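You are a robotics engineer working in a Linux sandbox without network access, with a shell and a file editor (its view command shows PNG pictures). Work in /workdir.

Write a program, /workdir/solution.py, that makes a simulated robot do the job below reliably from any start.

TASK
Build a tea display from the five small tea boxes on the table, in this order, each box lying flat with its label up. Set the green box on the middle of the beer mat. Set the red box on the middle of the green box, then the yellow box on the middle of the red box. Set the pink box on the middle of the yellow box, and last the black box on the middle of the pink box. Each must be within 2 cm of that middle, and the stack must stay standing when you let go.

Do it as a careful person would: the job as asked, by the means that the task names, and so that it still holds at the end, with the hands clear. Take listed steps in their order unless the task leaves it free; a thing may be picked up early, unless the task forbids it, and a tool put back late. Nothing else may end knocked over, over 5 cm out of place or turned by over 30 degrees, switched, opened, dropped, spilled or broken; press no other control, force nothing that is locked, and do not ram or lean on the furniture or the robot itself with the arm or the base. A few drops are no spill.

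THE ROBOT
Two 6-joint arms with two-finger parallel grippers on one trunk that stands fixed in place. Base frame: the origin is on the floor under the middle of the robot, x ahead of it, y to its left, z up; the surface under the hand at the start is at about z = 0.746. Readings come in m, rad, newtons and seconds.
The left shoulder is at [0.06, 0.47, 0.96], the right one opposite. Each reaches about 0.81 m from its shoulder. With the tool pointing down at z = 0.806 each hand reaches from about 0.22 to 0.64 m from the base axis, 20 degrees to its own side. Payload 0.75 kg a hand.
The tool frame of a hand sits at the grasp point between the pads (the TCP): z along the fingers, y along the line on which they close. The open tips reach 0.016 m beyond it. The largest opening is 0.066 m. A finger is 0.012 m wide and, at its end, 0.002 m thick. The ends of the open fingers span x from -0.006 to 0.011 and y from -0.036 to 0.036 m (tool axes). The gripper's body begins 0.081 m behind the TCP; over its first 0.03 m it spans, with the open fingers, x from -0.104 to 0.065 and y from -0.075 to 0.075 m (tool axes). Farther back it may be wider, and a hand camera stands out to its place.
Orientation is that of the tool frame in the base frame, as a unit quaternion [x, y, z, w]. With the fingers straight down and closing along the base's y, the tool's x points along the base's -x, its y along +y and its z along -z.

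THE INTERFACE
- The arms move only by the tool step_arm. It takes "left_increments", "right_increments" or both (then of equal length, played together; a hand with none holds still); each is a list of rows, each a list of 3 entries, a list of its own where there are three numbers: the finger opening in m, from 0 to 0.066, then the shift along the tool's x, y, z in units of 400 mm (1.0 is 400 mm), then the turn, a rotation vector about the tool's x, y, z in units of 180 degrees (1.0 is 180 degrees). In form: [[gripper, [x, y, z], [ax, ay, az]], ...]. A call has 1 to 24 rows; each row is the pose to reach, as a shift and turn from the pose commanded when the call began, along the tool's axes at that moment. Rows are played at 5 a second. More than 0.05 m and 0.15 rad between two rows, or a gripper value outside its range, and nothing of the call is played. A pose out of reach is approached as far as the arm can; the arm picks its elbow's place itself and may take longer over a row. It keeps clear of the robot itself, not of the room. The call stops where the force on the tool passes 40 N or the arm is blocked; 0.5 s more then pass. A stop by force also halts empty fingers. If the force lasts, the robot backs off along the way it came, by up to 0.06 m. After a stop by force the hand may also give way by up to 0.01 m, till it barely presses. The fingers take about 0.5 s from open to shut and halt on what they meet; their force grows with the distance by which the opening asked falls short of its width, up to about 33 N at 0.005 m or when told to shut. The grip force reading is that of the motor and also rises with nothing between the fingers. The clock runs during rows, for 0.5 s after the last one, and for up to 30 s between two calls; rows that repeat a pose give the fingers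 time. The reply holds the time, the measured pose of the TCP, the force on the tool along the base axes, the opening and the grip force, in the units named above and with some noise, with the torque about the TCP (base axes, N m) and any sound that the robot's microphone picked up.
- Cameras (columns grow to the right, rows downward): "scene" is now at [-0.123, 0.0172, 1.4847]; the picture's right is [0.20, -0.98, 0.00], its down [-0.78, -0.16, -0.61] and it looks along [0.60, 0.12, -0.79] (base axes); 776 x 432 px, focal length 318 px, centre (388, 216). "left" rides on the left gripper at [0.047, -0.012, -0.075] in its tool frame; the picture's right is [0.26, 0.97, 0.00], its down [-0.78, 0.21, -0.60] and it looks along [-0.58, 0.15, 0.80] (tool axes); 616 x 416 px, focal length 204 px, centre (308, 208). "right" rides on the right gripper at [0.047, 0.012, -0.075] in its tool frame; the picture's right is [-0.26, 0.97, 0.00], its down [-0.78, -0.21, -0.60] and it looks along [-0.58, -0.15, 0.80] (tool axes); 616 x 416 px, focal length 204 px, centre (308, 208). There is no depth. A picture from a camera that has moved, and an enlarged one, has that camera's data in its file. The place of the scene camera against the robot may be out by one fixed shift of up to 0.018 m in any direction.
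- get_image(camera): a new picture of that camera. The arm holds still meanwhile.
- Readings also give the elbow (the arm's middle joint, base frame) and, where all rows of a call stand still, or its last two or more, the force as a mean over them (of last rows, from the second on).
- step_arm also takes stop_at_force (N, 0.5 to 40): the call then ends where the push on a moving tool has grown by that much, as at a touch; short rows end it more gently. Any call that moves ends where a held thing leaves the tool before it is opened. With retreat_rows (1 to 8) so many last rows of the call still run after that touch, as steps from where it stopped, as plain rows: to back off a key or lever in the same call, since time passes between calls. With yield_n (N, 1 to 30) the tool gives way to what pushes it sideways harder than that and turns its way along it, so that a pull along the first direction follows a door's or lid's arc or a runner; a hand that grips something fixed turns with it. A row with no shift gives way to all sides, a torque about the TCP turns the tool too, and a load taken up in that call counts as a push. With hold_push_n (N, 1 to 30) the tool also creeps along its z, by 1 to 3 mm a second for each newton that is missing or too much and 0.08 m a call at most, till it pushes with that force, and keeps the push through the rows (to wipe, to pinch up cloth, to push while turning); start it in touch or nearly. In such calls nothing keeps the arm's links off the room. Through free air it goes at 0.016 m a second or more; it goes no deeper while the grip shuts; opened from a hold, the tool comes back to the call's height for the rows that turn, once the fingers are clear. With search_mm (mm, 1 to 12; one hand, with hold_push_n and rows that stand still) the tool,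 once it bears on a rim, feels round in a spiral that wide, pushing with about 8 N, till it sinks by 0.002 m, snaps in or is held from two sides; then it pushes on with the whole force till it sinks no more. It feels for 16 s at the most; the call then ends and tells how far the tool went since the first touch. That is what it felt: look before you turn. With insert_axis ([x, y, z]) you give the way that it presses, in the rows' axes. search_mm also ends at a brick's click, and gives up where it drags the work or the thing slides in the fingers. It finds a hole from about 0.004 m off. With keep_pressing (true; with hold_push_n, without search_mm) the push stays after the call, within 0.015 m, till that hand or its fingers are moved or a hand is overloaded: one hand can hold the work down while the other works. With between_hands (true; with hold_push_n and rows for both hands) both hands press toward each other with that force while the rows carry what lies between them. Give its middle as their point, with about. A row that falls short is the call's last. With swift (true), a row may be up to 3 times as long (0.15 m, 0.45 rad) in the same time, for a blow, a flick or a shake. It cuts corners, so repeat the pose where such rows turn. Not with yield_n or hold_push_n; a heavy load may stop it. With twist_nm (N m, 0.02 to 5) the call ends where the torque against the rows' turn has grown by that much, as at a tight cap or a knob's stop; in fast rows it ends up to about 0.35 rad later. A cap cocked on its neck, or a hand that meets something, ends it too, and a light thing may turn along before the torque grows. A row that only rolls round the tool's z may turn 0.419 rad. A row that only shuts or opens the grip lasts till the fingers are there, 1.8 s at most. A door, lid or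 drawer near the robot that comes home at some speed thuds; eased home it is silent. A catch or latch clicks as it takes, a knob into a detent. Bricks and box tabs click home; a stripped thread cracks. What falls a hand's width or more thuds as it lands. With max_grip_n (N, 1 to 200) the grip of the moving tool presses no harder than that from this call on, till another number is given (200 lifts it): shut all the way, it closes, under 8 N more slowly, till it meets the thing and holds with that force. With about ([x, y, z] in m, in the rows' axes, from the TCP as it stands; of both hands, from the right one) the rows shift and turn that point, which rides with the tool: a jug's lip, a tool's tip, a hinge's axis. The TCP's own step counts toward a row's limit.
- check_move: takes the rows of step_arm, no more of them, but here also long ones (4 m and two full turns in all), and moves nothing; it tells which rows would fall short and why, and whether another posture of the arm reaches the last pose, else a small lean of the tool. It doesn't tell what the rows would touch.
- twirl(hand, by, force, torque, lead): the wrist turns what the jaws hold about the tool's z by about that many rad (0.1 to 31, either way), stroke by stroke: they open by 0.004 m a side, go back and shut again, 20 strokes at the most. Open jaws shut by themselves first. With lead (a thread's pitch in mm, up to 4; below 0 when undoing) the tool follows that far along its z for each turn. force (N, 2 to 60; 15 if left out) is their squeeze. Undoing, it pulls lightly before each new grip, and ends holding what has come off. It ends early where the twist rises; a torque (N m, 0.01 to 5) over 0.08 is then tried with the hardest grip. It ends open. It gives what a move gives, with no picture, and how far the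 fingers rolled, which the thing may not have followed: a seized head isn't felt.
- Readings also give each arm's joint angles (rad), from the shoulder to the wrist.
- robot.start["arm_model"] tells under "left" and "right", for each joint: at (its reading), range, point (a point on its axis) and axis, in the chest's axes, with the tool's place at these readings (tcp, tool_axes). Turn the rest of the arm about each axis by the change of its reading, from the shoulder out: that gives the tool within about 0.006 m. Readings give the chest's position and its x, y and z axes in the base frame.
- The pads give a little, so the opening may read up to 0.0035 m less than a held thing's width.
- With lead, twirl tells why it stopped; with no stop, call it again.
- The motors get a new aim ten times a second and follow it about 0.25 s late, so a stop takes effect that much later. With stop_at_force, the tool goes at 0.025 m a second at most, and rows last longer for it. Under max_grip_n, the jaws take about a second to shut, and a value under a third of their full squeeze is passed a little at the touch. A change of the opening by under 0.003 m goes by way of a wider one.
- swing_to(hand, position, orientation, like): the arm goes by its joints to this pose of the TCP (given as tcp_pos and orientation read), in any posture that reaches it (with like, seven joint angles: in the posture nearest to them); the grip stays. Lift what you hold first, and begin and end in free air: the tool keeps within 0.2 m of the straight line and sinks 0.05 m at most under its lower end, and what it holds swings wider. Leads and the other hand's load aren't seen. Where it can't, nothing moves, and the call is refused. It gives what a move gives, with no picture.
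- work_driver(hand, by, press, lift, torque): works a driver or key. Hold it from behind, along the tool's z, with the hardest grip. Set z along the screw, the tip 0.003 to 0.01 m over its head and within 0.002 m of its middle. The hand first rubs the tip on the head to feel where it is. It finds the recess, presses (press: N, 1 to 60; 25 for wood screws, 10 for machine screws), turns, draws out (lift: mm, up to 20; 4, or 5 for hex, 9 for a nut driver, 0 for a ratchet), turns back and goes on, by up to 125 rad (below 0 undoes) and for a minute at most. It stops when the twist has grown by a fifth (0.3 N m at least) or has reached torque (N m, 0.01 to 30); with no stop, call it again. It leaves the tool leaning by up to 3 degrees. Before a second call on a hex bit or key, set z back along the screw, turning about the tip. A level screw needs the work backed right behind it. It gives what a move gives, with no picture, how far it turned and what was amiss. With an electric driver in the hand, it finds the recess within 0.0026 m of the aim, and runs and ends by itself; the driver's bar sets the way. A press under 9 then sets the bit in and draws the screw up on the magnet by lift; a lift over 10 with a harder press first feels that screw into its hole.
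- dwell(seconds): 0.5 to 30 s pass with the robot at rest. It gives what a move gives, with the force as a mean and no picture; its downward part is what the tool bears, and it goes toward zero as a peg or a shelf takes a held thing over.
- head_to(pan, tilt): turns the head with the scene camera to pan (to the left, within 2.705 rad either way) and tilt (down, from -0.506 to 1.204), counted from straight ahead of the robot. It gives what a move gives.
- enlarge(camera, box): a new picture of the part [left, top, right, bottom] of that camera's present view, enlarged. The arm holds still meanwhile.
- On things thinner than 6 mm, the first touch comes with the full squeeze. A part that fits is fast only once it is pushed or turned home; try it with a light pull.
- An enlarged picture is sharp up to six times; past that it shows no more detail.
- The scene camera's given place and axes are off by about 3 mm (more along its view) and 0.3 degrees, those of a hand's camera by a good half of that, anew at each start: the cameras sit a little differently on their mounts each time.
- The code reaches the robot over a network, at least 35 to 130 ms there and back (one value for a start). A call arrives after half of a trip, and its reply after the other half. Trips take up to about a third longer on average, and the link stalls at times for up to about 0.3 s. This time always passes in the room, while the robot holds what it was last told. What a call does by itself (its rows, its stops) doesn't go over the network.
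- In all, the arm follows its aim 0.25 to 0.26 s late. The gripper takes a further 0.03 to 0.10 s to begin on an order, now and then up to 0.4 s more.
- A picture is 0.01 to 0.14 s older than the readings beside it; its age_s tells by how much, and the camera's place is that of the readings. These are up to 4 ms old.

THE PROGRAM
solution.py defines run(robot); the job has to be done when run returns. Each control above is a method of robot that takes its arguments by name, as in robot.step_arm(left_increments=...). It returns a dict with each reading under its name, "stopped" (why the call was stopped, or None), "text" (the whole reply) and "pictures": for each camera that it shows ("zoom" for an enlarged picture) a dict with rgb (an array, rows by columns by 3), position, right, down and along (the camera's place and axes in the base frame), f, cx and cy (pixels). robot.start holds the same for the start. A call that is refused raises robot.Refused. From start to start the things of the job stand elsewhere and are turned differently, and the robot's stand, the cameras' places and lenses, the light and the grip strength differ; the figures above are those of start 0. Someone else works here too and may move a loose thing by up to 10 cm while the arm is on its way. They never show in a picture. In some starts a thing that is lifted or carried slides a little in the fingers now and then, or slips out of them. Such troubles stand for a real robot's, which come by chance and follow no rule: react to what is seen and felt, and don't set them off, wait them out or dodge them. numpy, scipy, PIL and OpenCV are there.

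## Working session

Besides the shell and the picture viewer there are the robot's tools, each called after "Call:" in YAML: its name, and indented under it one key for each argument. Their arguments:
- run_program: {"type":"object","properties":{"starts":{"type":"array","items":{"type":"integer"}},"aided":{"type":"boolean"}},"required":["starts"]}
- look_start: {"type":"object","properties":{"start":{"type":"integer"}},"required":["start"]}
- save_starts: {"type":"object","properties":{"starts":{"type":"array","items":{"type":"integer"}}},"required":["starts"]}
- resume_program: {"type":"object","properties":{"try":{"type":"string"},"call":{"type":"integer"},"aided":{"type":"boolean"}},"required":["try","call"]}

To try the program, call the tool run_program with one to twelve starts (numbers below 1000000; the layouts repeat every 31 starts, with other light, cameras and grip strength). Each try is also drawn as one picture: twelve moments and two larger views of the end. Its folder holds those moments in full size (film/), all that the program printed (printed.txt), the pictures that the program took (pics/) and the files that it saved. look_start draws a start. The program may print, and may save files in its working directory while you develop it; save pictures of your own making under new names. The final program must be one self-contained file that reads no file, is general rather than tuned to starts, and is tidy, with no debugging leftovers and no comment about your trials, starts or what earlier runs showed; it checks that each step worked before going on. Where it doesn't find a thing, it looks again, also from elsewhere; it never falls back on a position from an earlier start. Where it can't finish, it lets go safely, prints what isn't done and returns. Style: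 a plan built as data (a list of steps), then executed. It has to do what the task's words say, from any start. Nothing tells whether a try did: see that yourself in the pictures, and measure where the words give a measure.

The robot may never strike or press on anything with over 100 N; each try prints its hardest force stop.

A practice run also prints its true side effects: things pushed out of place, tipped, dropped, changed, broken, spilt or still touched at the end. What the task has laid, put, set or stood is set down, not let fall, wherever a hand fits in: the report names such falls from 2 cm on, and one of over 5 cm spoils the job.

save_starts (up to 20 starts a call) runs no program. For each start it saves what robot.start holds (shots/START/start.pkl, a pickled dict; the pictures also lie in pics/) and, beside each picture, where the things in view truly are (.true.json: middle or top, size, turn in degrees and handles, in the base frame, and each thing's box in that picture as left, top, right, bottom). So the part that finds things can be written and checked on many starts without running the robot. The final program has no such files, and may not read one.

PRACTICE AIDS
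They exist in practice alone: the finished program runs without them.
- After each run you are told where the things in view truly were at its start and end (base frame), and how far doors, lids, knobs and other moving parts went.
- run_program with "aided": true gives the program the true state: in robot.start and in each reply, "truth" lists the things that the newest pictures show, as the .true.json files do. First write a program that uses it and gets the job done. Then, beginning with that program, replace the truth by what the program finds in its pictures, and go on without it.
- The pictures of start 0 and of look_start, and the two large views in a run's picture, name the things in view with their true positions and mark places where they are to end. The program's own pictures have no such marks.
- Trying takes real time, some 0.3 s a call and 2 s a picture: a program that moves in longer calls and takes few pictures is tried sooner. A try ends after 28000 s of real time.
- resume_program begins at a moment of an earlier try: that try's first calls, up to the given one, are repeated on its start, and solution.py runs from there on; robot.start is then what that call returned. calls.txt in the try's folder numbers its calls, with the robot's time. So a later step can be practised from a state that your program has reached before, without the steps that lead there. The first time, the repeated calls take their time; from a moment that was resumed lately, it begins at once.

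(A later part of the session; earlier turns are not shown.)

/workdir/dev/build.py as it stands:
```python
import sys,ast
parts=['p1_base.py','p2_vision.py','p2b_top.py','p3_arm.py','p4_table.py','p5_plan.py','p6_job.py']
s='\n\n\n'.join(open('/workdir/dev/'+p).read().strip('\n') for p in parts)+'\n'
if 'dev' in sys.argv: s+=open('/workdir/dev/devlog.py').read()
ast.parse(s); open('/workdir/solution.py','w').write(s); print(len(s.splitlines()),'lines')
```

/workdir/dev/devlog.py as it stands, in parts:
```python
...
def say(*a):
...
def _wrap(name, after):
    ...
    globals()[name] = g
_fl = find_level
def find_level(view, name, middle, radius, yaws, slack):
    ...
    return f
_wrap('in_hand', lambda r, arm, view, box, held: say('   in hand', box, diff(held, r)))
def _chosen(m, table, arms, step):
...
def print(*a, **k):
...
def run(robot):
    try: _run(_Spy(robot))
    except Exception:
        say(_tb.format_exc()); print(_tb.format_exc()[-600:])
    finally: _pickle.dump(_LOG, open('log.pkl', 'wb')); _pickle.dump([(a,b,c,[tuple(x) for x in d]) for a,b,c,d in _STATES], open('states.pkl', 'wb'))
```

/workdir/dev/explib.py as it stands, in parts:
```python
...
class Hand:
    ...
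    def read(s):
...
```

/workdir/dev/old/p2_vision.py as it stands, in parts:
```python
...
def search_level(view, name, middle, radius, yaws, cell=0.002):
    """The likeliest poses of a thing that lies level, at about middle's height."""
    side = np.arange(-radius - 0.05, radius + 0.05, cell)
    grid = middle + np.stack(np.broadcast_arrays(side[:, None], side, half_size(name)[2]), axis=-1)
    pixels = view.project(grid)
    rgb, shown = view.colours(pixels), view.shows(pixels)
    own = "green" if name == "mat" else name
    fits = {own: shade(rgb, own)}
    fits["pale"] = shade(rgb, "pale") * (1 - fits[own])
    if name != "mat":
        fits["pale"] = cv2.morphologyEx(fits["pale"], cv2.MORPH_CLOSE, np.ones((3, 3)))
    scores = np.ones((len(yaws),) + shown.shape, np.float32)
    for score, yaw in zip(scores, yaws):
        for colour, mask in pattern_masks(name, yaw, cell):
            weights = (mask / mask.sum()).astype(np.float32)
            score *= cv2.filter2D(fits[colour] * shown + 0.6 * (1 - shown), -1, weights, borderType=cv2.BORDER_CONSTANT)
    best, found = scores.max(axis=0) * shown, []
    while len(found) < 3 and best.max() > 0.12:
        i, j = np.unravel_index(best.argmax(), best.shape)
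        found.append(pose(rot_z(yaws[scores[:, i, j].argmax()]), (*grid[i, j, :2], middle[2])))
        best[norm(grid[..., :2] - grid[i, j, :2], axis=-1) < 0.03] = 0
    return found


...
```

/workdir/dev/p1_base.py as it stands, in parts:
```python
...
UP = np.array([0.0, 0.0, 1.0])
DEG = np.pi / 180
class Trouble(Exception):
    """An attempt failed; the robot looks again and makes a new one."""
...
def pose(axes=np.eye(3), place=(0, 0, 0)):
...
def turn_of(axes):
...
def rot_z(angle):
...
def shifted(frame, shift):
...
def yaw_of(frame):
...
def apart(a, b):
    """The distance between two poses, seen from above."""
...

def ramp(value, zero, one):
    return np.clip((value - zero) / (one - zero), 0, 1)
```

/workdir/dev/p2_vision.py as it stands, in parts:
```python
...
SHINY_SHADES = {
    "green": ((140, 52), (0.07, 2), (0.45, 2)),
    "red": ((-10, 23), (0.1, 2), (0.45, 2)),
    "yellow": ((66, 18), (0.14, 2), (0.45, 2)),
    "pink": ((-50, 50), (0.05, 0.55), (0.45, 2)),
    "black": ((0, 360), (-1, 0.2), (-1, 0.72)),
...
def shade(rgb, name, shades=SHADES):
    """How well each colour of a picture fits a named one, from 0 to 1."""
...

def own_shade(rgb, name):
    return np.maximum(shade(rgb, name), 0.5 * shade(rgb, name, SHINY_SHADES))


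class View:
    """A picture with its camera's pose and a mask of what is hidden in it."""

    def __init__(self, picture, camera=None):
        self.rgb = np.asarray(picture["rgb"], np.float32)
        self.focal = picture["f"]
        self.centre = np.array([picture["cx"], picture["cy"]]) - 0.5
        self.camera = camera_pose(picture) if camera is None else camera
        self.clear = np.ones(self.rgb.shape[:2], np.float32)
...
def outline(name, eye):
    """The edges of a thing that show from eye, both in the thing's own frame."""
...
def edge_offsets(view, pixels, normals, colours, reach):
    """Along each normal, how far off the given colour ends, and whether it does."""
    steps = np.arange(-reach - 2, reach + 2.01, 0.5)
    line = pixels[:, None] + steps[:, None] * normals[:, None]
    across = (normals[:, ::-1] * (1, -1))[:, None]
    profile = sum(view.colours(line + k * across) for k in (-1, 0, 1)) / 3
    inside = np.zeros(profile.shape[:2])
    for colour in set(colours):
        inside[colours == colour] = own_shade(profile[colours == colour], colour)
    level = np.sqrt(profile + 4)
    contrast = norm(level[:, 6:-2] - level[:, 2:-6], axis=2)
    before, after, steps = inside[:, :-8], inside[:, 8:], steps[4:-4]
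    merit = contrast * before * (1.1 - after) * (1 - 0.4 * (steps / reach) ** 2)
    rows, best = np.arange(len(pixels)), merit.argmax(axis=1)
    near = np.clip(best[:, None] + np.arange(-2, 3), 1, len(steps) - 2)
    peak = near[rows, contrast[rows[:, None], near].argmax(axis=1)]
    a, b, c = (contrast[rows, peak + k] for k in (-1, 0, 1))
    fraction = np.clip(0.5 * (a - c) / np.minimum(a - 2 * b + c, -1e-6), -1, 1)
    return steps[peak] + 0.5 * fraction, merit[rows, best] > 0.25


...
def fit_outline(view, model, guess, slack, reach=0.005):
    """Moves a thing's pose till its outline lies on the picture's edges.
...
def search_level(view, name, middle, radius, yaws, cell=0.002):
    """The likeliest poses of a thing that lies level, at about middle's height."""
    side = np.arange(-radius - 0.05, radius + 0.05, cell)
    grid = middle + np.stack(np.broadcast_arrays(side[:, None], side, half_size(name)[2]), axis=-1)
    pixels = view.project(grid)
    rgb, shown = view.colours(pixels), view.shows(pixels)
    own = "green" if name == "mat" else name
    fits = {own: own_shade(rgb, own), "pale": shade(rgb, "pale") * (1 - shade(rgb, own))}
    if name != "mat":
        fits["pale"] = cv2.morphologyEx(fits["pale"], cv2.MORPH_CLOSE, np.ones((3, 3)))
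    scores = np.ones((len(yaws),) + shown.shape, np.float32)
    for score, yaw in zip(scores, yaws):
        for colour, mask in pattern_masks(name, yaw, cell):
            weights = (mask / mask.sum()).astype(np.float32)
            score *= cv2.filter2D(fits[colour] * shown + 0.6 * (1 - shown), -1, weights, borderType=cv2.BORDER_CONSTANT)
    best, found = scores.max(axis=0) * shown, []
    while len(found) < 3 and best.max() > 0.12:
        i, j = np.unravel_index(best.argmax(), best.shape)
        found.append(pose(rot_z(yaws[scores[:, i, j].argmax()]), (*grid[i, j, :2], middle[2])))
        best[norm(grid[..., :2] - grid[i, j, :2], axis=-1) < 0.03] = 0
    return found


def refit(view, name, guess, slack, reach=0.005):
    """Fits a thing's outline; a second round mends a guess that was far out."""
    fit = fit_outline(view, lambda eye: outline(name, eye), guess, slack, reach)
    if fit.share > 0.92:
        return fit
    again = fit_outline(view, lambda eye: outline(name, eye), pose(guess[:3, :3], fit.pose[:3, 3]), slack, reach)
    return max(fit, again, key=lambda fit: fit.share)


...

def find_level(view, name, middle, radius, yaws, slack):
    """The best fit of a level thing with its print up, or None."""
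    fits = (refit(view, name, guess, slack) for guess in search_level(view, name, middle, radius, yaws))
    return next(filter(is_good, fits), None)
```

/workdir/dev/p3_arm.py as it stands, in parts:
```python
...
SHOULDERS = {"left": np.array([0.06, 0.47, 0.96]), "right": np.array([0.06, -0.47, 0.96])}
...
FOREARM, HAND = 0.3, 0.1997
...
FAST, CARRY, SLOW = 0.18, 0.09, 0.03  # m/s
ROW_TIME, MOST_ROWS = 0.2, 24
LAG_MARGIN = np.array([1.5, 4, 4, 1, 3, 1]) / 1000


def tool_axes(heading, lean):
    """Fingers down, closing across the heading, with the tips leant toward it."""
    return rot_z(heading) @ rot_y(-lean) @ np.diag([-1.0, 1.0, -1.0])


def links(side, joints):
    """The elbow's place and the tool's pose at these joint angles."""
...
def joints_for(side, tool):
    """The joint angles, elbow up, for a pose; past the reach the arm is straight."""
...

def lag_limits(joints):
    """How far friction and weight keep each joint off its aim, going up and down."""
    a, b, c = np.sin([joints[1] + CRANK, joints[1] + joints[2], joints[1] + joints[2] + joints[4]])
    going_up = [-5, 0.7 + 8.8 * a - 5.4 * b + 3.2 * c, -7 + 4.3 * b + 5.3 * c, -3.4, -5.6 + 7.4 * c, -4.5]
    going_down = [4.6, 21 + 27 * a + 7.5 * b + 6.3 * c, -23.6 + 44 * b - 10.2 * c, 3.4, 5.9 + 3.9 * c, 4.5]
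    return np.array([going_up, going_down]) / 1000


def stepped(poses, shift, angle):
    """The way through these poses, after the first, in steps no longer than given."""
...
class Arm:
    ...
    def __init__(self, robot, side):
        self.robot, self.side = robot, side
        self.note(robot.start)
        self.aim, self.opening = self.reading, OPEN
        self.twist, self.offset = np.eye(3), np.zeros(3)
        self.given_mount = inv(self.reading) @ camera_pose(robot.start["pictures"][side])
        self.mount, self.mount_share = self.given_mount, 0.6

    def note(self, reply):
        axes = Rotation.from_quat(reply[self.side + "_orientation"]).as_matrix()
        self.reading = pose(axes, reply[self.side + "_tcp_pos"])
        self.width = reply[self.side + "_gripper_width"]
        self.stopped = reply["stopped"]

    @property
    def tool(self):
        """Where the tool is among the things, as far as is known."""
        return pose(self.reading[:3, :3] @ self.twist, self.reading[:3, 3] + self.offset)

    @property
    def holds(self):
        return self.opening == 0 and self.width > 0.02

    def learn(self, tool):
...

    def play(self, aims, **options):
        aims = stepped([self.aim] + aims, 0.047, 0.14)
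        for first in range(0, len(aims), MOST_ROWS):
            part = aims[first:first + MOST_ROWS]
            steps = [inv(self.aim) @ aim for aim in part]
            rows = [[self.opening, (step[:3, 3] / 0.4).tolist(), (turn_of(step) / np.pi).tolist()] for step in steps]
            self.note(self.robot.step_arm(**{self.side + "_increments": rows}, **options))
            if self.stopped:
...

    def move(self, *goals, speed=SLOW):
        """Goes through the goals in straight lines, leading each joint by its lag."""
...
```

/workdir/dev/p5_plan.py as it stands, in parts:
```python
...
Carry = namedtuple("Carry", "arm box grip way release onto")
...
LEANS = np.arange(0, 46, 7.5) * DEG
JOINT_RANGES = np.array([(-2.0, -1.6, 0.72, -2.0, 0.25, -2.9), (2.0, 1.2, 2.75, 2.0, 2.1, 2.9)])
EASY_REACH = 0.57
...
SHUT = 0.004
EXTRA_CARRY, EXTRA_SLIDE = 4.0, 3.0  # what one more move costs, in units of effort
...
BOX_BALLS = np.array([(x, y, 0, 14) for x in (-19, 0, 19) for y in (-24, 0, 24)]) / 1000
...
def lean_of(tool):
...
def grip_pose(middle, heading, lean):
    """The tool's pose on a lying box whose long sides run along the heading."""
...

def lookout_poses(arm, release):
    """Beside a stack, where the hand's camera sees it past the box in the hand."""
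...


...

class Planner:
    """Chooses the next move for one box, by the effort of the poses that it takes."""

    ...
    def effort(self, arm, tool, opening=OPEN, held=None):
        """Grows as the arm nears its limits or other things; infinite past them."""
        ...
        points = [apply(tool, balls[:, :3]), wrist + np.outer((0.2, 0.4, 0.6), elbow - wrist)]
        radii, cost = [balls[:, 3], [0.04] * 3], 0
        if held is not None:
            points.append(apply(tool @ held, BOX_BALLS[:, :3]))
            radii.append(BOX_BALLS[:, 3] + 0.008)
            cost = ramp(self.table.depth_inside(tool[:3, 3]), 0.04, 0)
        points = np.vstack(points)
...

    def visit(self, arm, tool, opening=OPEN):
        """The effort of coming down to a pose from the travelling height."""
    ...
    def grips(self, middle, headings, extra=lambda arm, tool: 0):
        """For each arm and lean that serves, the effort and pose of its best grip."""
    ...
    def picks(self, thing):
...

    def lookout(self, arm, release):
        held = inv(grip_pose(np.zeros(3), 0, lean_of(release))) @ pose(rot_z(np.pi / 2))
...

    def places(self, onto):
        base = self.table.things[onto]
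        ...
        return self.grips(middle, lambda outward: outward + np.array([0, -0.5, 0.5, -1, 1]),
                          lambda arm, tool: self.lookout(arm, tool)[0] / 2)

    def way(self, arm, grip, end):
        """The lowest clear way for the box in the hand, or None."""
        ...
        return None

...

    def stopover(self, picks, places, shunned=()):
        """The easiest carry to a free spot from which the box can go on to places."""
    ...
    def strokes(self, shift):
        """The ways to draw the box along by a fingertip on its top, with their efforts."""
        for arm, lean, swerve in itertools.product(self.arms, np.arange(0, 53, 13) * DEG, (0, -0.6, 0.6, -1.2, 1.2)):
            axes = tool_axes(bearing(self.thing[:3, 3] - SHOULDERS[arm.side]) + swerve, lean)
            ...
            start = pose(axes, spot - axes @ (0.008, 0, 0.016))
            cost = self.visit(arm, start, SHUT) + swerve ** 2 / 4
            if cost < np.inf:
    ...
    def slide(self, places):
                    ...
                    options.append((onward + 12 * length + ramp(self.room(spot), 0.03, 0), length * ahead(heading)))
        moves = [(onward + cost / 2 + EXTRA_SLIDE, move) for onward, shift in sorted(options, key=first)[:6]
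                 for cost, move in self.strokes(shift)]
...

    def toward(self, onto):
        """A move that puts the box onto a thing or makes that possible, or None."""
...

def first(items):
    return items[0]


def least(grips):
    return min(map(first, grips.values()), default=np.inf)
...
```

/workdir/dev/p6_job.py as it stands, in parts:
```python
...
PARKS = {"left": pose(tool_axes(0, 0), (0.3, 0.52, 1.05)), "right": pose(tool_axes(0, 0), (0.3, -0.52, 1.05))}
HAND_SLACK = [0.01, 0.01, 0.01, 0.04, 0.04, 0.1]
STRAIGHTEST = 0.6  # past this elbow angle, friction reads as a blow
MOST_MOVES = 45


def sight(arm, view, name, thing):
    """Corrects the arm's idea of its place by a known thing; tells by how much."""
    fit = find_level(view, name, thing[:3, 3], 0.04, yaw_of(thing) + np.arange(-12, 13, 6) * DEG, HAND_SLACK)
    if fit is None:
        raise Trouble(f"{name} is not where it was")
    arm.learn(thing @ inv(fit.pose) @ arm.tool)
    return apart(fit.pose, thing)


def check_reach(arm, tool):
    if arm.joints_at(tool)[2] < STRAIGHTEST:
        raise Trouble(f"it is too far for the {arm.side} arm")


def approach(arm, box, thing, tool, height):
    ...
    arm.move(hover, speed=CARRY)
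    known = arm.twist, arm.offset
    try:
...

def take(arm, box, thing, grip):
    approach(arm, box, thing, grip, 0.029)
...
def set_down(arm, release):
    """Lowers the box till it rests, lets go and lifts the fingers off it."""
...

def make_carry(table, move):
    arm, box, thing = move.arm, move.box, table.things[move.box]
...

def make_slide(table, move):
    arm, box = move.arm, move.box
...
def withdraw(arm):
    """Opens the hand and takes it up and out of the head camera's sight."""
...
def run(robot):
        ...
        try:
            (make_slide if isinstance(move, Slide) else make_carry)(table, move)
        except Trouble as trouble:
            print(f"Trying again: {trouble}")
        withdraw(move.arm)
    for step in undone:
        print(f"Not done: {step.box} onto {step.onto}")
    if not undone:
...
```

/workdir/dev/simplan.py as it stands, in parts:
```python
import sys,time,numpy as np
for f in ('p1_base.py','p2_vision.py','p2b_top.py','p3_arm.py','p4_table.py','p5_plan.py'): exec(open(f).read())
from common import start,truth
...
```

```bash
cd /workdir/dev && cat > ed.py <<'E'
def sub(f,a,b):
    s=open(f).read(); assert s.count(a)==1,(f,a,s.count(a)); open(f,'w').write(s.replace(a,b))
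def cut(f,a,b,new):
    "replaces from the start of a up to (not including) b"
    s=open(f).read(); assert s.count(a)==1,(f,a,s.count(a)); i=s.index(a); j=len(s) if b is None else s.index(b,i); open(f,'w').write(s[:i]+new+s[j:])
E
python3 - <<'E'
from ed import *
sub('p2_vision.py',"fits = {own: own_shade(rgb, own), \"pale\": shade(rgb, \"pale\") * (1 - shade(rgb, own))}","fits = {own: shade(rgb, own)}\n    fits[\"pale\"] = shade(rgb, \"pale\") * (1 - fits[own])")
cut('p2_vision.py','def own_shade','class View','')
sub('p2_vision.py',"        inside[colours == colour] = own_shade(profile[colours == colour], colour)","""        part = profile[colours == colour]
        inside[colours == colour] = np.maximum(shade(part, colour), 0.5 * shade(part, colour, SHINY_SHADES))""")
cut('p2_vision.py','def refit','def find_level','''def best_fit(fits, enough):
    """The first of these fits whose share is enough, else the best; None if none is good."""
    best = None
    for fit in filter(is_good, fits):
        if best is None or fit.share > best.share:
            best = fit
        if best.share > enough:
            break
    return best


def is_good(fit):
    return fit is not None and fit.share > 0.6 and fit.visible > 0.35


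def refit(view, name, guess, slack, reach=0.005):
    """Fits a thing's outline; a second round mends a guess that was far out."""
    fit = fit_outline(view, lambda eye: outline(name, eye), guess, slack, reach)
    if fit.share > 0.92:
        return fit
    again = fit_outline(view, lambda eye: outline(name, eye), pose(guess[:3, :3], fit.pose[:3, 3]), slack, reach)
    return max(fit, again, key=lambda fit: fit.share)


''')
sub('p1_base.py','def ramp(value, zero, one):','''def first(items):
    return items[0]


def ramp(value, zero, one):''')

# ---- arm
sub('p3_arm.py','''LAG_MARGIN = np.array([1.5, 4, 4, 1, 3, 1]) / 1000
''','''LAG_MARGIN = np.array([1.5, 4, 4, 1, 3, 1]) / 1000

# What stands between an arm's readings and the head camera's map of the table:
# an error of each joint, then a shift, a turn about z and a change of scale.
ERROR_SPREAD = np.array([15, 12, 20, 45, 35, 45, 11, 11, 2, 15, 12]) / 1000
ERROR_DRIFT = np.array([0, 0, 0, 0, 0, 0, 1.5, 1.5, 0.8, 10, 0]) / 1000
SIGHT_NOISE = np.array([0.3, 0.3, 0.3, 10, 10, 4]) / 1000
''')
sub('p3_arm.py','def lag_limits(joints):','''def mapped(tool, errors):
    """A pose of the tool as it lies on the head camera's map."""
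    scale = 1 + errors[10] * (1 - UP)
    return pose(rot_z(errors[9]) @ tool[:3, :3], tool[:3, 3] * scale + errors[6:9])


def unmapped(tool, errors):
    scale = 1 + errors[10] * (1 - UP)
    return pose(rot_z(-errors[9]) @ tool[:3, :3], (tool[:3, 3] - errors[6:9]) / scale)


def lag_limits(joints):''')
sub('p3_arm.py','''        self.twist, self.offset = np.eye(3), np.zeros(3)
''','''        self.errors, self.doubt = 0 * ERROR_SPREAD, np.diag(ERROR_SPREAD ** 2)
        self.tried = []
''')
cut('p3_arm.py','''    @property
    def tool''','    def play','''    def tool_with(self, errors):
        return mapped(links(self.side, joints_for(self.side, self.reading) + errors[:6])[1], errors)

    @property
    def tool(self):
        """Where the tool is among the things, as far as is known."""
        return self.tool_with(self.errors)

    @property
    def holds(self):
        return self.opening == 0 and self.width > 0.02

    def joints_at(self, tool):
        return joints_for(self.side, unmapped(tool, self.errors)) - self.errors[:6]

    def learn(self, seen, thing):
        """Mends the errors (a Kalman step) by a known thing that the hand saw at seen.

        Tells whether it did, which it doesn't if no error can explain the miss.
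        """
        from_tool = inv(self.tool) @ seen

        def miss(errors):
            found = self.tool_with(errors) @ from_tool
            return np.append(thing[:3, 3] - found[:3, 3], turn_of(thing @ inv(found)))

        now = miss(self.errors)
        slope = np.stack([now - miss(self.errors + step) for step in 1e-5 * np.eye(len(self.errors))], axis=1) / 1e-5
        doubt = self.doubt + np.diag(ERROR_DRIFT ** 2)
        spread = slope @ doubt @ slope.T + np.diag(SIGHT_NOISE ** 2)
        if norm(now[:3]) > 0.006 + 3 * np.sqrt(np.trace(spread[:3, :3])):
            return False
        gain = doubt @ slope.T @ inv(spread)
        self.errors, self.doubt = self.errors + gain @ now, doubt - gain @ slope @ doubt
        return True

''')
sub('p3_arm.py',"steps = [inv(self.aim) @ aim for aim in part]","steps = [inv(self.aim) @ aim for aim in part]")

# ---- plan
cut('p5_plan.py','def lookout_poses','class Planner','''def lookout_ways(arm, release):
    """The two ways in to a pose beside a stack, from which the hand's camera sees it past the held box."""
    across = release[:3, 1]
    forward = np.cross(across, UP)
    for side in (-1, 1):
        beside = shifted(release, 0.035 * UP + (0.015 + side * arm.mount[1, 3] - 0.05 * lean_of(release)) * forward)
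        yield [shifted(beside, gap * side * across) for gap in (0.125, 0.1)]


def at_height(arm, tool, height):
    """The pose at another height, drawn in as far as the reach up there demands."""
    moved = shifted(tool, (height - tool[2, 3]) * UP)
    if height <= tool[2, 3]:
        return moved
    wrist = unmapped(moved, arm.errors)[:3, 3] - HAND * tool[:3, 2] - SHOULDERS[arm.side]
    spare = np.sqrt(EASY_REACH ** 2 - wrist[2] ** 2) / norm(wrist[:2]) - 1
    return shifted(moved, min(spare, 0) * wrist * (1, 1, 0))


def raised(arm, tool, height):
    return at_height(arm, tool, max(height, tool[2, 3]))


def least(grips):
    return min(map(first, grips.values()), default=np.inf)


def cheapest(picks, places):
    return min((picks[key][0] + places[key][0] for key in picks if key in places), default=np.inf)


''')
cut('p5_plan.py','\n\ndef first(items)',None,'')
sub('p5_plan.py',"radii, cost = [balls[:, 3], [0.04] * 3], 0","""radii = [balls[:, 3], [0.04] * 3]
        cost = sum(ramp(norm((tool - tried)[:3] * (0.2, 0.2, 0.2, 1)), 0.07, 0) for tried in arm.tried) ** 2""")
sub('p5_plan.py',"radii.append(BOX_BALLS[:, 3] + 0.008)\n            cost = ramp(","radii.append(BOX_BALLS[:, 3] + 0.016)\n            cost += ramp(")
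cut('p5_plan.py','    def lookout(self','    def places','''    def lookouts(self, arm, release):
        """Both ways in to a lookout with their efforts, the easier first."""
        held = inv(grip_pose(np.zeros(3), 0, lean_of(release))) @ pose(rot_z(np.pi / 2))
        return sorted(((max(self.effort(arm, tool, held=held) for tool in way), way)
                       for way in lookout_ways(arm, release)), key=first)

''')
sub('p5_plan.py',"self.lookout(arm, tool)[0] / 2)","self.lookouts(arm, tool)[0][0] / 2)")
cut('p5_plan.py','    def way(self','    def stopover','''    def way(self, arm, grip, ending):
        """The lowest clear way for the box in the hand, or None."""
        held, lifted = inv(grip) @ self.thing, shifted(grip, 0.028 * UP)
        for height in grip[2, 3] + np.arange(0.028, 0.2, 0.025):
            way = [lifted, raised(arm, lifted, height), at_height(arm, ending[0], height), *ending]
            if all(self.effort(arm, tool, held=held) < np.inf for tool in stepped(way[1:], 0.02, 0.2)):
                return way
        return None

    def carry(self, picks, places, onto=None):
        """The effort and move of the easiest carry between such grips."""
        options = [(picks[key][0] + places[key][0], key) for key in picks if key in places]
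        for cost, (arm, lean) in sorted(options, key=first):
            grip, release = picks[arm, lean][1], places[arm, lean][1]
            ending = self.lookouts(arm, release)[0][1] if onto else [shifted(release, 0.03 * UP)]
            way = self.way(arm, grip, ending)
            if way:
                return cost, Carry(arm, self.box, grip, way, release, onto)
        return np.inf, None

''')
sub('p5_plan.py',"np.arange(0, 53, 13) * DEG, (0, -0.6, 0.6, -1.2, 1.2))","STROKE_LEANS, (0, -0.6, 0.6, -1.2, 1.2))")
sub('p5_plan.py',"JOINT_RANGES =","STROKE_LEANS = np.array([0, 13, 26, 39, 46]) * DEG  # leant far, the fingertip grips badly\nJOINT_RANGES =")
sub('p5_plan.py',"cost = self.visit(arm, start, SHUT) + swerve ** 2 / 4","cost = self.visit(arm, start, SHUT) + swerve ** 2 / 4 + 4 * ramp(lean, 0.7, 0.8)")
cut('p5_plan.py','        moves = [(onward + cost / 2','    def toward','''        best = np.inf, None
        for onward, shift in sorted(options, key=first)[:30]:
            if onward + EXTRA_SLIDE < best[0]:
                moves = [(onward + cost / 2 + EXTRA_SLIDE, move) for cost, move in self.strokes(shift)]
                best = min([best] + moves, key=first)
        return best

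''')

# ---- job
cut('p6_job.py','def sight(arm','def check_reach','''def sight(arm, view, name, thing):
    """Corrects the arm's idea of its place by a known thing; tells by how much."""
    def fits():
        yield refit(view, name, thing, HAND_SLACK)
        for rise in (0, -0.01, 0.01, -0.02, 0.02):
            yield find_level(view, name, thing[:3, 3] + rise * UP, 0.03, yaw_of(thing) + NEAR_YAW, HAND_SLACK)

    fit = best_fit(fits(), 0.88)
    if fit is None or not arm.learn(fit.pose, thing):
        raise Trouble(f"{name} is not where it was")
    return apart(fit.pose, thing)


''')
sub('p6_job.py',"HAND_SLACK = [0.01, 0.01, 0.01, 0.04, 0.04, 0.1]","HAND_SLACK = [0.015, 0.015, 0.015, 0.06, 0.06, 0.15]\nNEAR_YAW = np.arange(-12, 13, 6) * DEG")
sub('p6_job.py',"MOST_MOVES = 45","MOST_MOVES = 22")
cut('p6_job.py','    known = arm.twist','def take','''    arm.tried.append(tool)
    sight(arm, arm.view(), box, thing)
    check_reach(arm, tool)
    arm.move(shifted(tool, (height + 0.01) * UP))
    sight(arm, arm.view(), box, thing)
    for _ in range(3):
        arm.move(shifted(tool, height * UP))
        if sight(arm, arm.view(), box, thing) < 0.002:
            return
    raise Trouble(f"{box} does not lie still")


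''')
cut('p6_job.py','def make_carry','def make_slide','''def put_back(move, thing, held):
    """Takes the box back the way it came, if it is still in the hand."""
    arm = move.arm
    for _ in range(3):
        try:
            if arm.holds:
                height = max(move.way[1][2, 3], arm.tool[2, 3])
                way = [raised(arm, tool, height) for tool in [arm.tool, *move.way[:0:-1]]]
                nearest = min(range(1, len(way)), key=lambda k: apart(way[k], way[0]))
                arm.move(way[0], *way[nearest:], move.way[0], speed=CARRY)
                set_down(arm, thing @ inv(in_hand(arm, arm.view(), move.box, held)))
            return
        except Trouble as trouble:
            print(f"While putting {move.box} back, {trouble}.")


def make_carry(table, move):
    arm, box, thing = move.arm, move.box, table.things[move.box]
    take(arm, box, thing, move.grip)
    held = inv(move.grip) @ thing
    goal = move.release @ held
    try:
        arm.move(move.way[0])
        arm.move(*move.way[1:], speed=CARRY)
        view = arm.view()
        held = in_hand(arm, view, box, held)
        if move.onto:
            sight(arm, view, move.onto, table.things[move.onto])
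            check_reach(arm, goal @ inv(held))
            arm.move(shifted(goal @ inv(held), 0.035 * UP), shifted(goal @ inv(held), 0.025 * UP), speed=CARRY / 2)
            view = arm.view()
            held = in_hand(arm, view, box, held)
            fit = refit(view, move.onto, table.things[move.onto], HAND_SLACK)
            if fit.visible > 0.3 and fit.share < 0.3:
                raise Trouble(f"{move.onto} is not where it was")
    except Trouble:
        arm.tried.append(arm.tool)
        put_back(move, thing, held)
        raise
    table.things[box] = goal
    set_down(arm, goal @ inv(held))


''')
sub('p6_job.py','''        try:
            (make_slide if isinstance(move, Slide) else make_carry)(table, move)
        except Trouble as trouble:
            print(f"Trying again: {trouble}")
        withdraw(move.arm)
''','''        arm = move.arm
        errors, doubt = arm.errors, arm.doubt
        try:
            (make_slide if isinstance(move, Slide) else make_carry)(table, move)
            withdraw(arm)
        except Trouble as trouble:
            print(f"Trying again, as {trouble}.")
            withdraw(arm)
            arm.errors, arm.doubt = errors, doubt + np.diag(ERROR_SPREAD ** 2) / 20
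''')
cut('devlog.py','_fl = find_level',"_wrap('in_hand'",'''_bf = best_fit
_LAST = [None]
def best_fit(fits, enough):
    _LAST[0] = _bf(fits, enough); return _LAST[0]
_sight = sight
def sight(arm, view, name, thing):
    _CASES.append(dict(kind='sight', k=len(_LOG), camera=view.camera.copy(), clear=np.packbits(view.clear > .5), name=name, thing=thing))
    try: return _sight(arm, view, name, thing)
    finally:
        f = _LAST[0]; _CASES[-1]['fit'] = f and tuple(f)
        say('   sight', name, None if f is None else 'share %.2f vis %.2f' % (f.share, f.visible) + ' off %s turn %s' % (np.round((f.pose - thing)[:3, 3] * 1e3, 1), np.round(turn_of(f.pose @ inv(thing)) / DEG, 1)))
_CASES = []
_ih = in_hand
def in_hand(arm, view, box, held):
    c = dict(kind='held', k=len(_LOG), camera=view.camera.copy(), clear=np.packbits(view.clear > .5), name=box, tool=arm.tool, held=held); _CASES.append(c)
    c['fit'] = _ih(arm, view, box, held); return c['fit']
''')
sub('devlog.py',"finally: _pickle.dump(_LOG,","finally: _pickle.dump(_CASES, open('marks.pkl', 'wb')); _pickle.dump(_LOG,")
E
python3 build.py dev; (python3 simplan.py > /tmp/s0.txt &  python3 simplan.py 1 > /tmp/s1.txt; wait); cat /tmp/s0.txt; grep STUCK /tmp/s1.txt
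```

```text
1230 lines
0 0.1/0.2 g:Sr3(1.02) g:Sr3(1.12) STUCK green[ 0.61 -0.26][ 0.62 -0.12]
1 0.5/0.7 g:Sr13(1.06) g:Cl45(0.93,1.76) r:Cl15(1.05,1.73) y:Cl45(0.92,2.05) p:Cl0(2.05,1.40) b:Cl0(1.60,1.37)
2 0.8/1.6 g:Sr5(1.16) g:Cr38(0.99,1.06) r:Tl38(0.93,1.26) r:Cr38(0.98,1.06) y:Tr0(1.53,1.17) y:Cr38(1.75,1.06) p:Cr38(1.40,1.04) b:Cr38(1.77,1.01)
3 0.2/0.3 g:Cr30(1.50,1.14) r:Sl5(0.95) r:Cl38(1.01,1.10) y:Cr30(1.83,1.13) p:Cl38(1.93,1.08) b:Cr30(1.25,1.08)
4 0.1/0.2 g:Cl38(0.98,2.03) r:Cl0(1.40,1.79) y:Cl23(1.11,2.08) p:Cl0(2.25,1.75) b:Cl0(2.20,1.72)
5 1.4/1.7 g:Sr17(0.92) g:Cl38(0.91,0.90) r:Sl5(1.08) r:Cl38(0.93,0.91) y:Tr0(1.71,1.10) y:Cl38(0.91,0.91) p:Cl38(1.88,0.89) b:Cl45(1.14,1.06)
6 0.1/0.2 g:Sr17(1.08) g:Cl38(0.90,0.99) r:Cl38(1.18,0.99) y:Cl30(1.26,0.75) p:Cl38(2.05,0.97) b:Cl38(1.59,0.94)
7 1.2/3.1 g:Sr13(1.67) g:Cr38(1.34,0.75) r:Cl45(0.96,1.08) y:Tr7(1.15,1.07) y:Cr45(1.60,0.97) p:Tl0(1.75,1.37) p:Cl38(1.84,1.08) b:Cl38(1.65,1.05)
8 0.3/0.4 g:Cr0(2.08,2.44) r:Sr9(1.07) r:Cr7(0.98,2.48) y:Cr0(2.36,2.41) p:Cr45(0.78,2.58) b:Cr0(1.96,2.34)
9 0.0/0.2 g:Cl38(1.02,1.64) r:Cl23(0.92,1.71) y:Cl15(1.17,1.58) p:Cl0(1.98,1.28) b:Cl0(2.22,1.24)
10 0.1/0.2 g:Cl45(0.78,1.29) r:Sl9(1.07) r:Cl30(0.96,1.04) y:Cl30(1.70,1.03) p:Cl30(1.92,1.13) b:Cl30(2.45,1.10)
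11 1.5/2.6 g:Tr45(0.97,0.92) g:Cl30(1.53,0.98) r:Cl30(1.01,0.98) y:Sr13(1.24) y:Cl30(0.85,0.97) p:Cl30(2.14,0.94) b:Cl30(1.74,0.90)
12 1.3/1.5 g:Sr7(1.03) g:Cl38(0.87,1.02) r:Cl38(1.84,1.03) y:Cl38(1.20,1.02) p:Tl0(2.10,1.80) p:Cl38(2.19,1.16) b:Cl30(1.74,0.92)
13 0.2/0.4 g:Cr45(1.10,0.98) r:Sl5(0.92) r:Cr38(0.83,0.79) y:Cr38(2.21,0.78) p:Cl0(1.60,1.22) b:Cl15(1.07,1.48)
14 0.0/0.2 g:Cl38(0.97,0.99) r:Sl3(1.11) r:Cl45(0.88,1.46) y:Cl23(1.44,1.07) p:Cl15(2.23,0.90) b:Cl23(1.61,1.09)
15 0.0/0.2 g:Cr30(0.91,0.92) r:Cl0(1.01,1.51) y:Cr38(1.66,1.11) p:Cl0(2.33,1.47) b:Cl0(1.91,1.44)
16 0.1/0.2 g:Sr5(1.00) g:Cr30(0.94,0.89) r:Cl38(1.36,1.00) y:Cr38(2.04,1.09) p:Cl38(1.26,0.98) b:Cl38(1.33,0.95)
17 0.2/0.5 g:Cl15(1.47,1.06) r:Cr30(1.64,0.87) y:Cl45(0.74,1.52) p:Sr19(0.89) p:Cr38(0.86,1.06) b:Sl15(0.80) b:Cl30(0.93,1.35)
18 1.4/2.3 g:Sr9(0.80) g:Tr38(0.89,1.15) g:Cl30(1.56,0.90) r:Cl30(1.68,0.90) y:Sr15(1.48) y:Cl38(0.96,1.09) p:Cl38(2.43,1.08) b:Cl38(1.99,1.05)
19 0.7/1.0 g:Cr30(1.16,0.98) r:Sl3(1.19) r:Cl45(1.74,0.80) y:Sr5(1.70) y:Cr23(2.05,0.87) p:Cl45(2.15,0.80) b:Cr30(1.54,1.04)
20 0.1/0.2 g:Sr11(0.96) g:Cr30(0.99,0.99) r:Cl45(1.78,0.87) y:Cr30(1.89,0.98) p:Cl45(2.10,1.07) b:Cr38(1.18,1.13)
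21 0.4/0.6 g:Sr19(1.30) g:Cl45(1.05,1.28) r:Cl30(1.43,1.03) y:Cl30(0.82,1.02) p:Cl30(1.68,0.99) b:Cl23(1.98,0.85)
22 0.2/0.3 g:Cl45(0.81,0.87) r:Cl38(1.37,0.90) y:Sr7(1.46) y:Cl45(0.95,0.89) p:Cl45(2.31,1.08) b:Cl45(1.86,1.06)
23 0.0/0.1 g:Cr38(1.12,0.97) r:Sl7(1.19) r:Cr38(0.93,0.97) y:Cr38(1.93,0.97) p:Cr38(1.82,0.95) b:Cr38(1.98,0.92)
24 0.1/0.3 g:Sr9(0.93) g:Cl30(0.94,1.23) r:Cl30(0.92,1.23) y:Cl23(1.16,1.03) p:Cl38(2.20,1.24) b:Cl30(1.54,1.06)
25 0.1/0.2 g:Sr15(1.02) g:Cl38(0.98,1.08) r:Cl38(2.23,1.09) y:Cl38(0.94,1.09) p:Cl38(1.63,1.21) b:Cl38(1.74,1.19)
26 0.1/0.3 g:Sr13(0.87) g:Cr23(0.94,1.08) r:Cl23(1.56,0.89) y:Cl38(0.94,1.13) p:Cl30(1.80,1.07) b:Cr23(1.31,1.00)
27 0.4/0.6 g:Sr7(1.07) g:Cl15(0.96,1.55) r:Cl7(1.49,1.39) y:Cl38(0.81,1.82) p:Cl0(2.44,1.17) b:Cl7(1.71,1.31)
28 0.0/0.1 g:Cr45(0.98,1.33) r:Cl30(0.90,1.06) y:Cr23(1.92,1.01) p:Cl30(2.42,1.03) b:Cl30(2.02,1.00)
29 1.2/1.3 g:Tr30(1.75,1.02) g:Cl30(1.02,1.05) r:Cl30(1.42,1.05) y:Cl38(0.96,1.08) p:Cl38(1.81,1.21) b:Cl38(1.40,1.18)
30 0.1/0.3 g:Cr0(1.45,1.22) r:Sr9(0.98) r:Cr38(0.86,1.56) y:Cr0(2.45,1.19) p:Cr23(0.99,1.59) b:Cr45(1.84,1.87)
0 0.1/0.2 g:Sr3(1.02) g:Sr3(1.12) STUCK green[ 0.61 -0.26][ 0.62 -0.12]
```

Call:
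run_program:
  starts: [2,3,4,6,7,8]
  aided: true

```text
start 2: the program ran to its end; ended at 302 s after 183 calls; force stops 0; side effects: none; picture: runs/008_start2/film.png
truly, at the start (base frame, m): mint packet middle [0.643, -0.263, 0.76], turned -147.0 degrees; beer mat middle [0.597, -0.052, 0.747], turned 63.0 degrees; rooibos packet middle [0.596, 0.069, 0.76], turned -160.0 degrees; linden packet middle [0.429, -0.169, 0.76], turned -49.0 degrees; jasmine packet middle [0.379, 0.071, 0.76], turned -26.0 degrees; black tea packet middle [0.399, -0.058, 0.76], turned 171.0 degrees
truly, at the end (base frame, m): mint packet middle [0.595, -0.054, 0.762], turned -53.0 degrees; beer mat middle [0.597, -0.052, 0.747], turned 63.0 degrees; rooibos packet middle [0.597, -0.053, 0.79], turned 156.0 degrees; linden packet middle [0.598, -0.055, 0.818], turned -25.0 degrees; jasmine packet middle [0.597, -0.055, 0.846], turned -53.0 degrees; black tea packet middle [0.598, -0.048, 0.874], turned 127.0 degrees
The display stands.

start 3: the program ran to its end; ended at 226 s after 139 calls; force stops 0; side effects: none; picture: runs/008_start3/film.png
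truly, at the start (base frame, m): mint packet middle [0.516, -0.306, 0.76], turned -152.0 degrees; beer mat middle [0.525, -0.021, 0.747], turned -63.0 degrees; rooibos packet middle [0.653, 0.175, 0.76], turned -173.0 degrees; linden packet middle [0.388, -0.157, 0.76], turned -109.0 degrees; jasmine packet middle [0.407, 0.224, 0.76], turned 121.0 degrees; black tea packet middle [0.318, 0.057, 0.76], turned 23.0 degrees; table menu middle [0.786, 0.09, 0.816], turned -90.0 degrees
truly, at the end (base frame, m): mint packet middle [0.522, -0.027, 0.762], turned -48.0 degrees; beer mat middle [0.526, -0.019, 0.747], turned -62.0 degrees; rooibos packet middle [0.522, -0.027, 0.79], turned -137.0 degrees; linden packet middle [0.524, -0.028, 0.818], turned -47.0 degrees; jasmine packet middle [0.523, -0.027, 0.846], turned 43.0 degrees; black tea packet middle [0.524, -0.028, 0.874], turned -47.0 degrees
The display stands.

start 4: the program ran to its end; ended at 158 s after 104 calls; force stops 0; side effects: none; picture: runs/008_start4/film.png
truly, at the start (base frame, m): mint packet middle [0.586, 0.091, 0.76], turned -83.0 degrees; beer mat middle [0.398, 0.218, 0.747], turned -1.0 degrees; rooibos packet middle [0.544, 0.347, 0.76], turned 83.0 degrees; linden packet middle [0.354, -0.078, 0.76], turned 45.0 degrees; jasmine packet middle [0.354, 0.362, 0.76], turned 58.0 degrees; black tea packet middle [0.266, 0.216, 0.76], turned -27.0 degrees; table menu middle [0.77, 0.276, 0.816], turned -90.0 degrees
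truly, at the end (base frame, m): mint packet middle [0.4, 0.218, 0.762], turned 177.0 degrees; beer mat middle [0.399, 0.218, 0.747], turned -1.0 degrees; rooibos packet middle [0.401, 0.219, 0.79], turned 55.0 degrees; linden packet middle [0.4, 0.218, 0.818], turned 56.0 degrees; jasmine packet middle [0.4, 0.218, 0.846], turned 55.0 degrees; black tea packet middle [0.266, 0.216, 0.76], turned -27.0 degrees
Not done: green onto mat
Not done: red onto green
Not done: yellow onto red
Not done: pink onto yellow
Not done: black onto pink

start 6: the program ran to its end; ended at 241 s after 148 calls; force stops 0; side effects: none; picture: runs/008_start6/film.png
truly, at the start (base frame, m): mint packet middle [0.637, -0.11, 0.76], turned -174.0 degrees; beer mat middle [0.63, 0.083, 0.747], turned 160.0 degrees; rooibos packet middle [0.652, 0.255, 0.76], turned 108.0 degrees; linden packet middle [0.339, -0.094, 0.76], turned -155.0 degrees; jasmine packet middle [0.445, 0.302, 0.76], turned 122.0 degrees; black tea packet middle [0.352, 0.119, 0.76], turned 125.0 degrees
truly, at the end (base frame, m): mint packet middle [0.629, 0.085, 0.762], turned -154.0 degrees; beer mat middle [0.631, 0.083, 0.747], turned 159.0 degrees; rooibos packet middle [0.628, 0.084, 0.79], turned 55.0 degrees; linden packet middle [0.627, 0.083, 0.818], turned -124.0 degrees; jasmine packet middle [0.626, 0.081, 0.846], turned 56.0 degrees; black tea packet middle [0.627, 0.081, 0.874], turned 56.0 degrees
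Trying again, as red is not where it was.
The display stands.

start 7: the program ran to its end; ended at 364 s after 233 calls; force stops 0; side effects: none; picture: runs/008_start7/film.png
truly, at the start (base frame, m): mint packet middle [0.567, -0.279, 0.76], turned 107.0 degrees; beer mat middle [0.571, 0.027, 0.747], turned 8.0 degrees; rooibos packet middle [0.669, 0.135, 0.76], turned -94.0 degrees; linden packet middle [0.502, -0.116, 0.76], turned 129.0 degrees; jasmine packet middle [0.377, 0.176, 0.76], turned -130.0 degrees; black tea packet middle [0.374, 0.043, 0.76], turned -11.0 degrees
truly, at the end (base frame, m): mint packet middle [0.576, 0.026, 0.762], turned 134.0 degrees; beer mat middle [0.574, 0.028, 0.747], turned 9.0 degrees; rooibos packet middle [0.578, 0.027, 0.79], turned -160.0 degrees; linden packet middle [0.578, 0.028, 0.818], turned -130.0 degrees; jasmine packet middle [0.576, 0.029, 0.846], turned -129.0 degrees; black tea packet middle [0.577, 0.022, 0.874], turned 50.0 degrees
Trying again, as a finger came down on red.
The display stands.

start 8: the program ran to its end; ended at 246 s after 153 calls; force stops 0; side effects: none; picture: runs/008_start8/film.png
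truly, at the start (base frame, m): mint packet middle [0.414, -0.438, 0.76], turned -31.0 degrees; beer mat middle [0.295, -0.353, 0.747], turned -45.0 degrees; rooibos packet middle [0.601, -0.113, 0.76], turned -130.0 degrees; linden packet middle [0.244, -0.254, 0.76], turned -38.0 degrees; jasmine packet middle [0.413, 0.031, 0.76], turned -105.0 degrees; black tea packet middle [0.3, -0.17, 0.76], turned -171.0 degrees; pepper pot middle [0.564, -0.482, 0.785], turned 45.0 degrees; salt cellar middle [0.6, -0.447, 0.785], turned 45.0 degrees; table menu middle [0.67, -0.348, 0.816], turned -135.0 degrees
truly, at the end (base frame, m): mint packet middle [0.295, -0.353, 0.762], turned -66.0 degrees; beer mat middle [0.295, -0.352, 0.747], turned -44.0 degrees; rooibos packet middle [0.296, -0.352, 0.79], turned -65.0 degrees; linden packet middle [0.297, -0.352, 0.818], turned -65.0 degrees; jasmine packet middle [0.295, -0.354, 0.846], turned -121.0 degrees; black tea packet middle [0.295, -0.356, 0.874], turned 114.0 degrees; pepper pot middle [0.564, -0.482, 0.785], turned 45.0 degrees; salt cellar middle [0.6, -0.447, 0.785], turned 45.0 degrees
Trying again, as a finger came down on yellow.
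The display stands.
```

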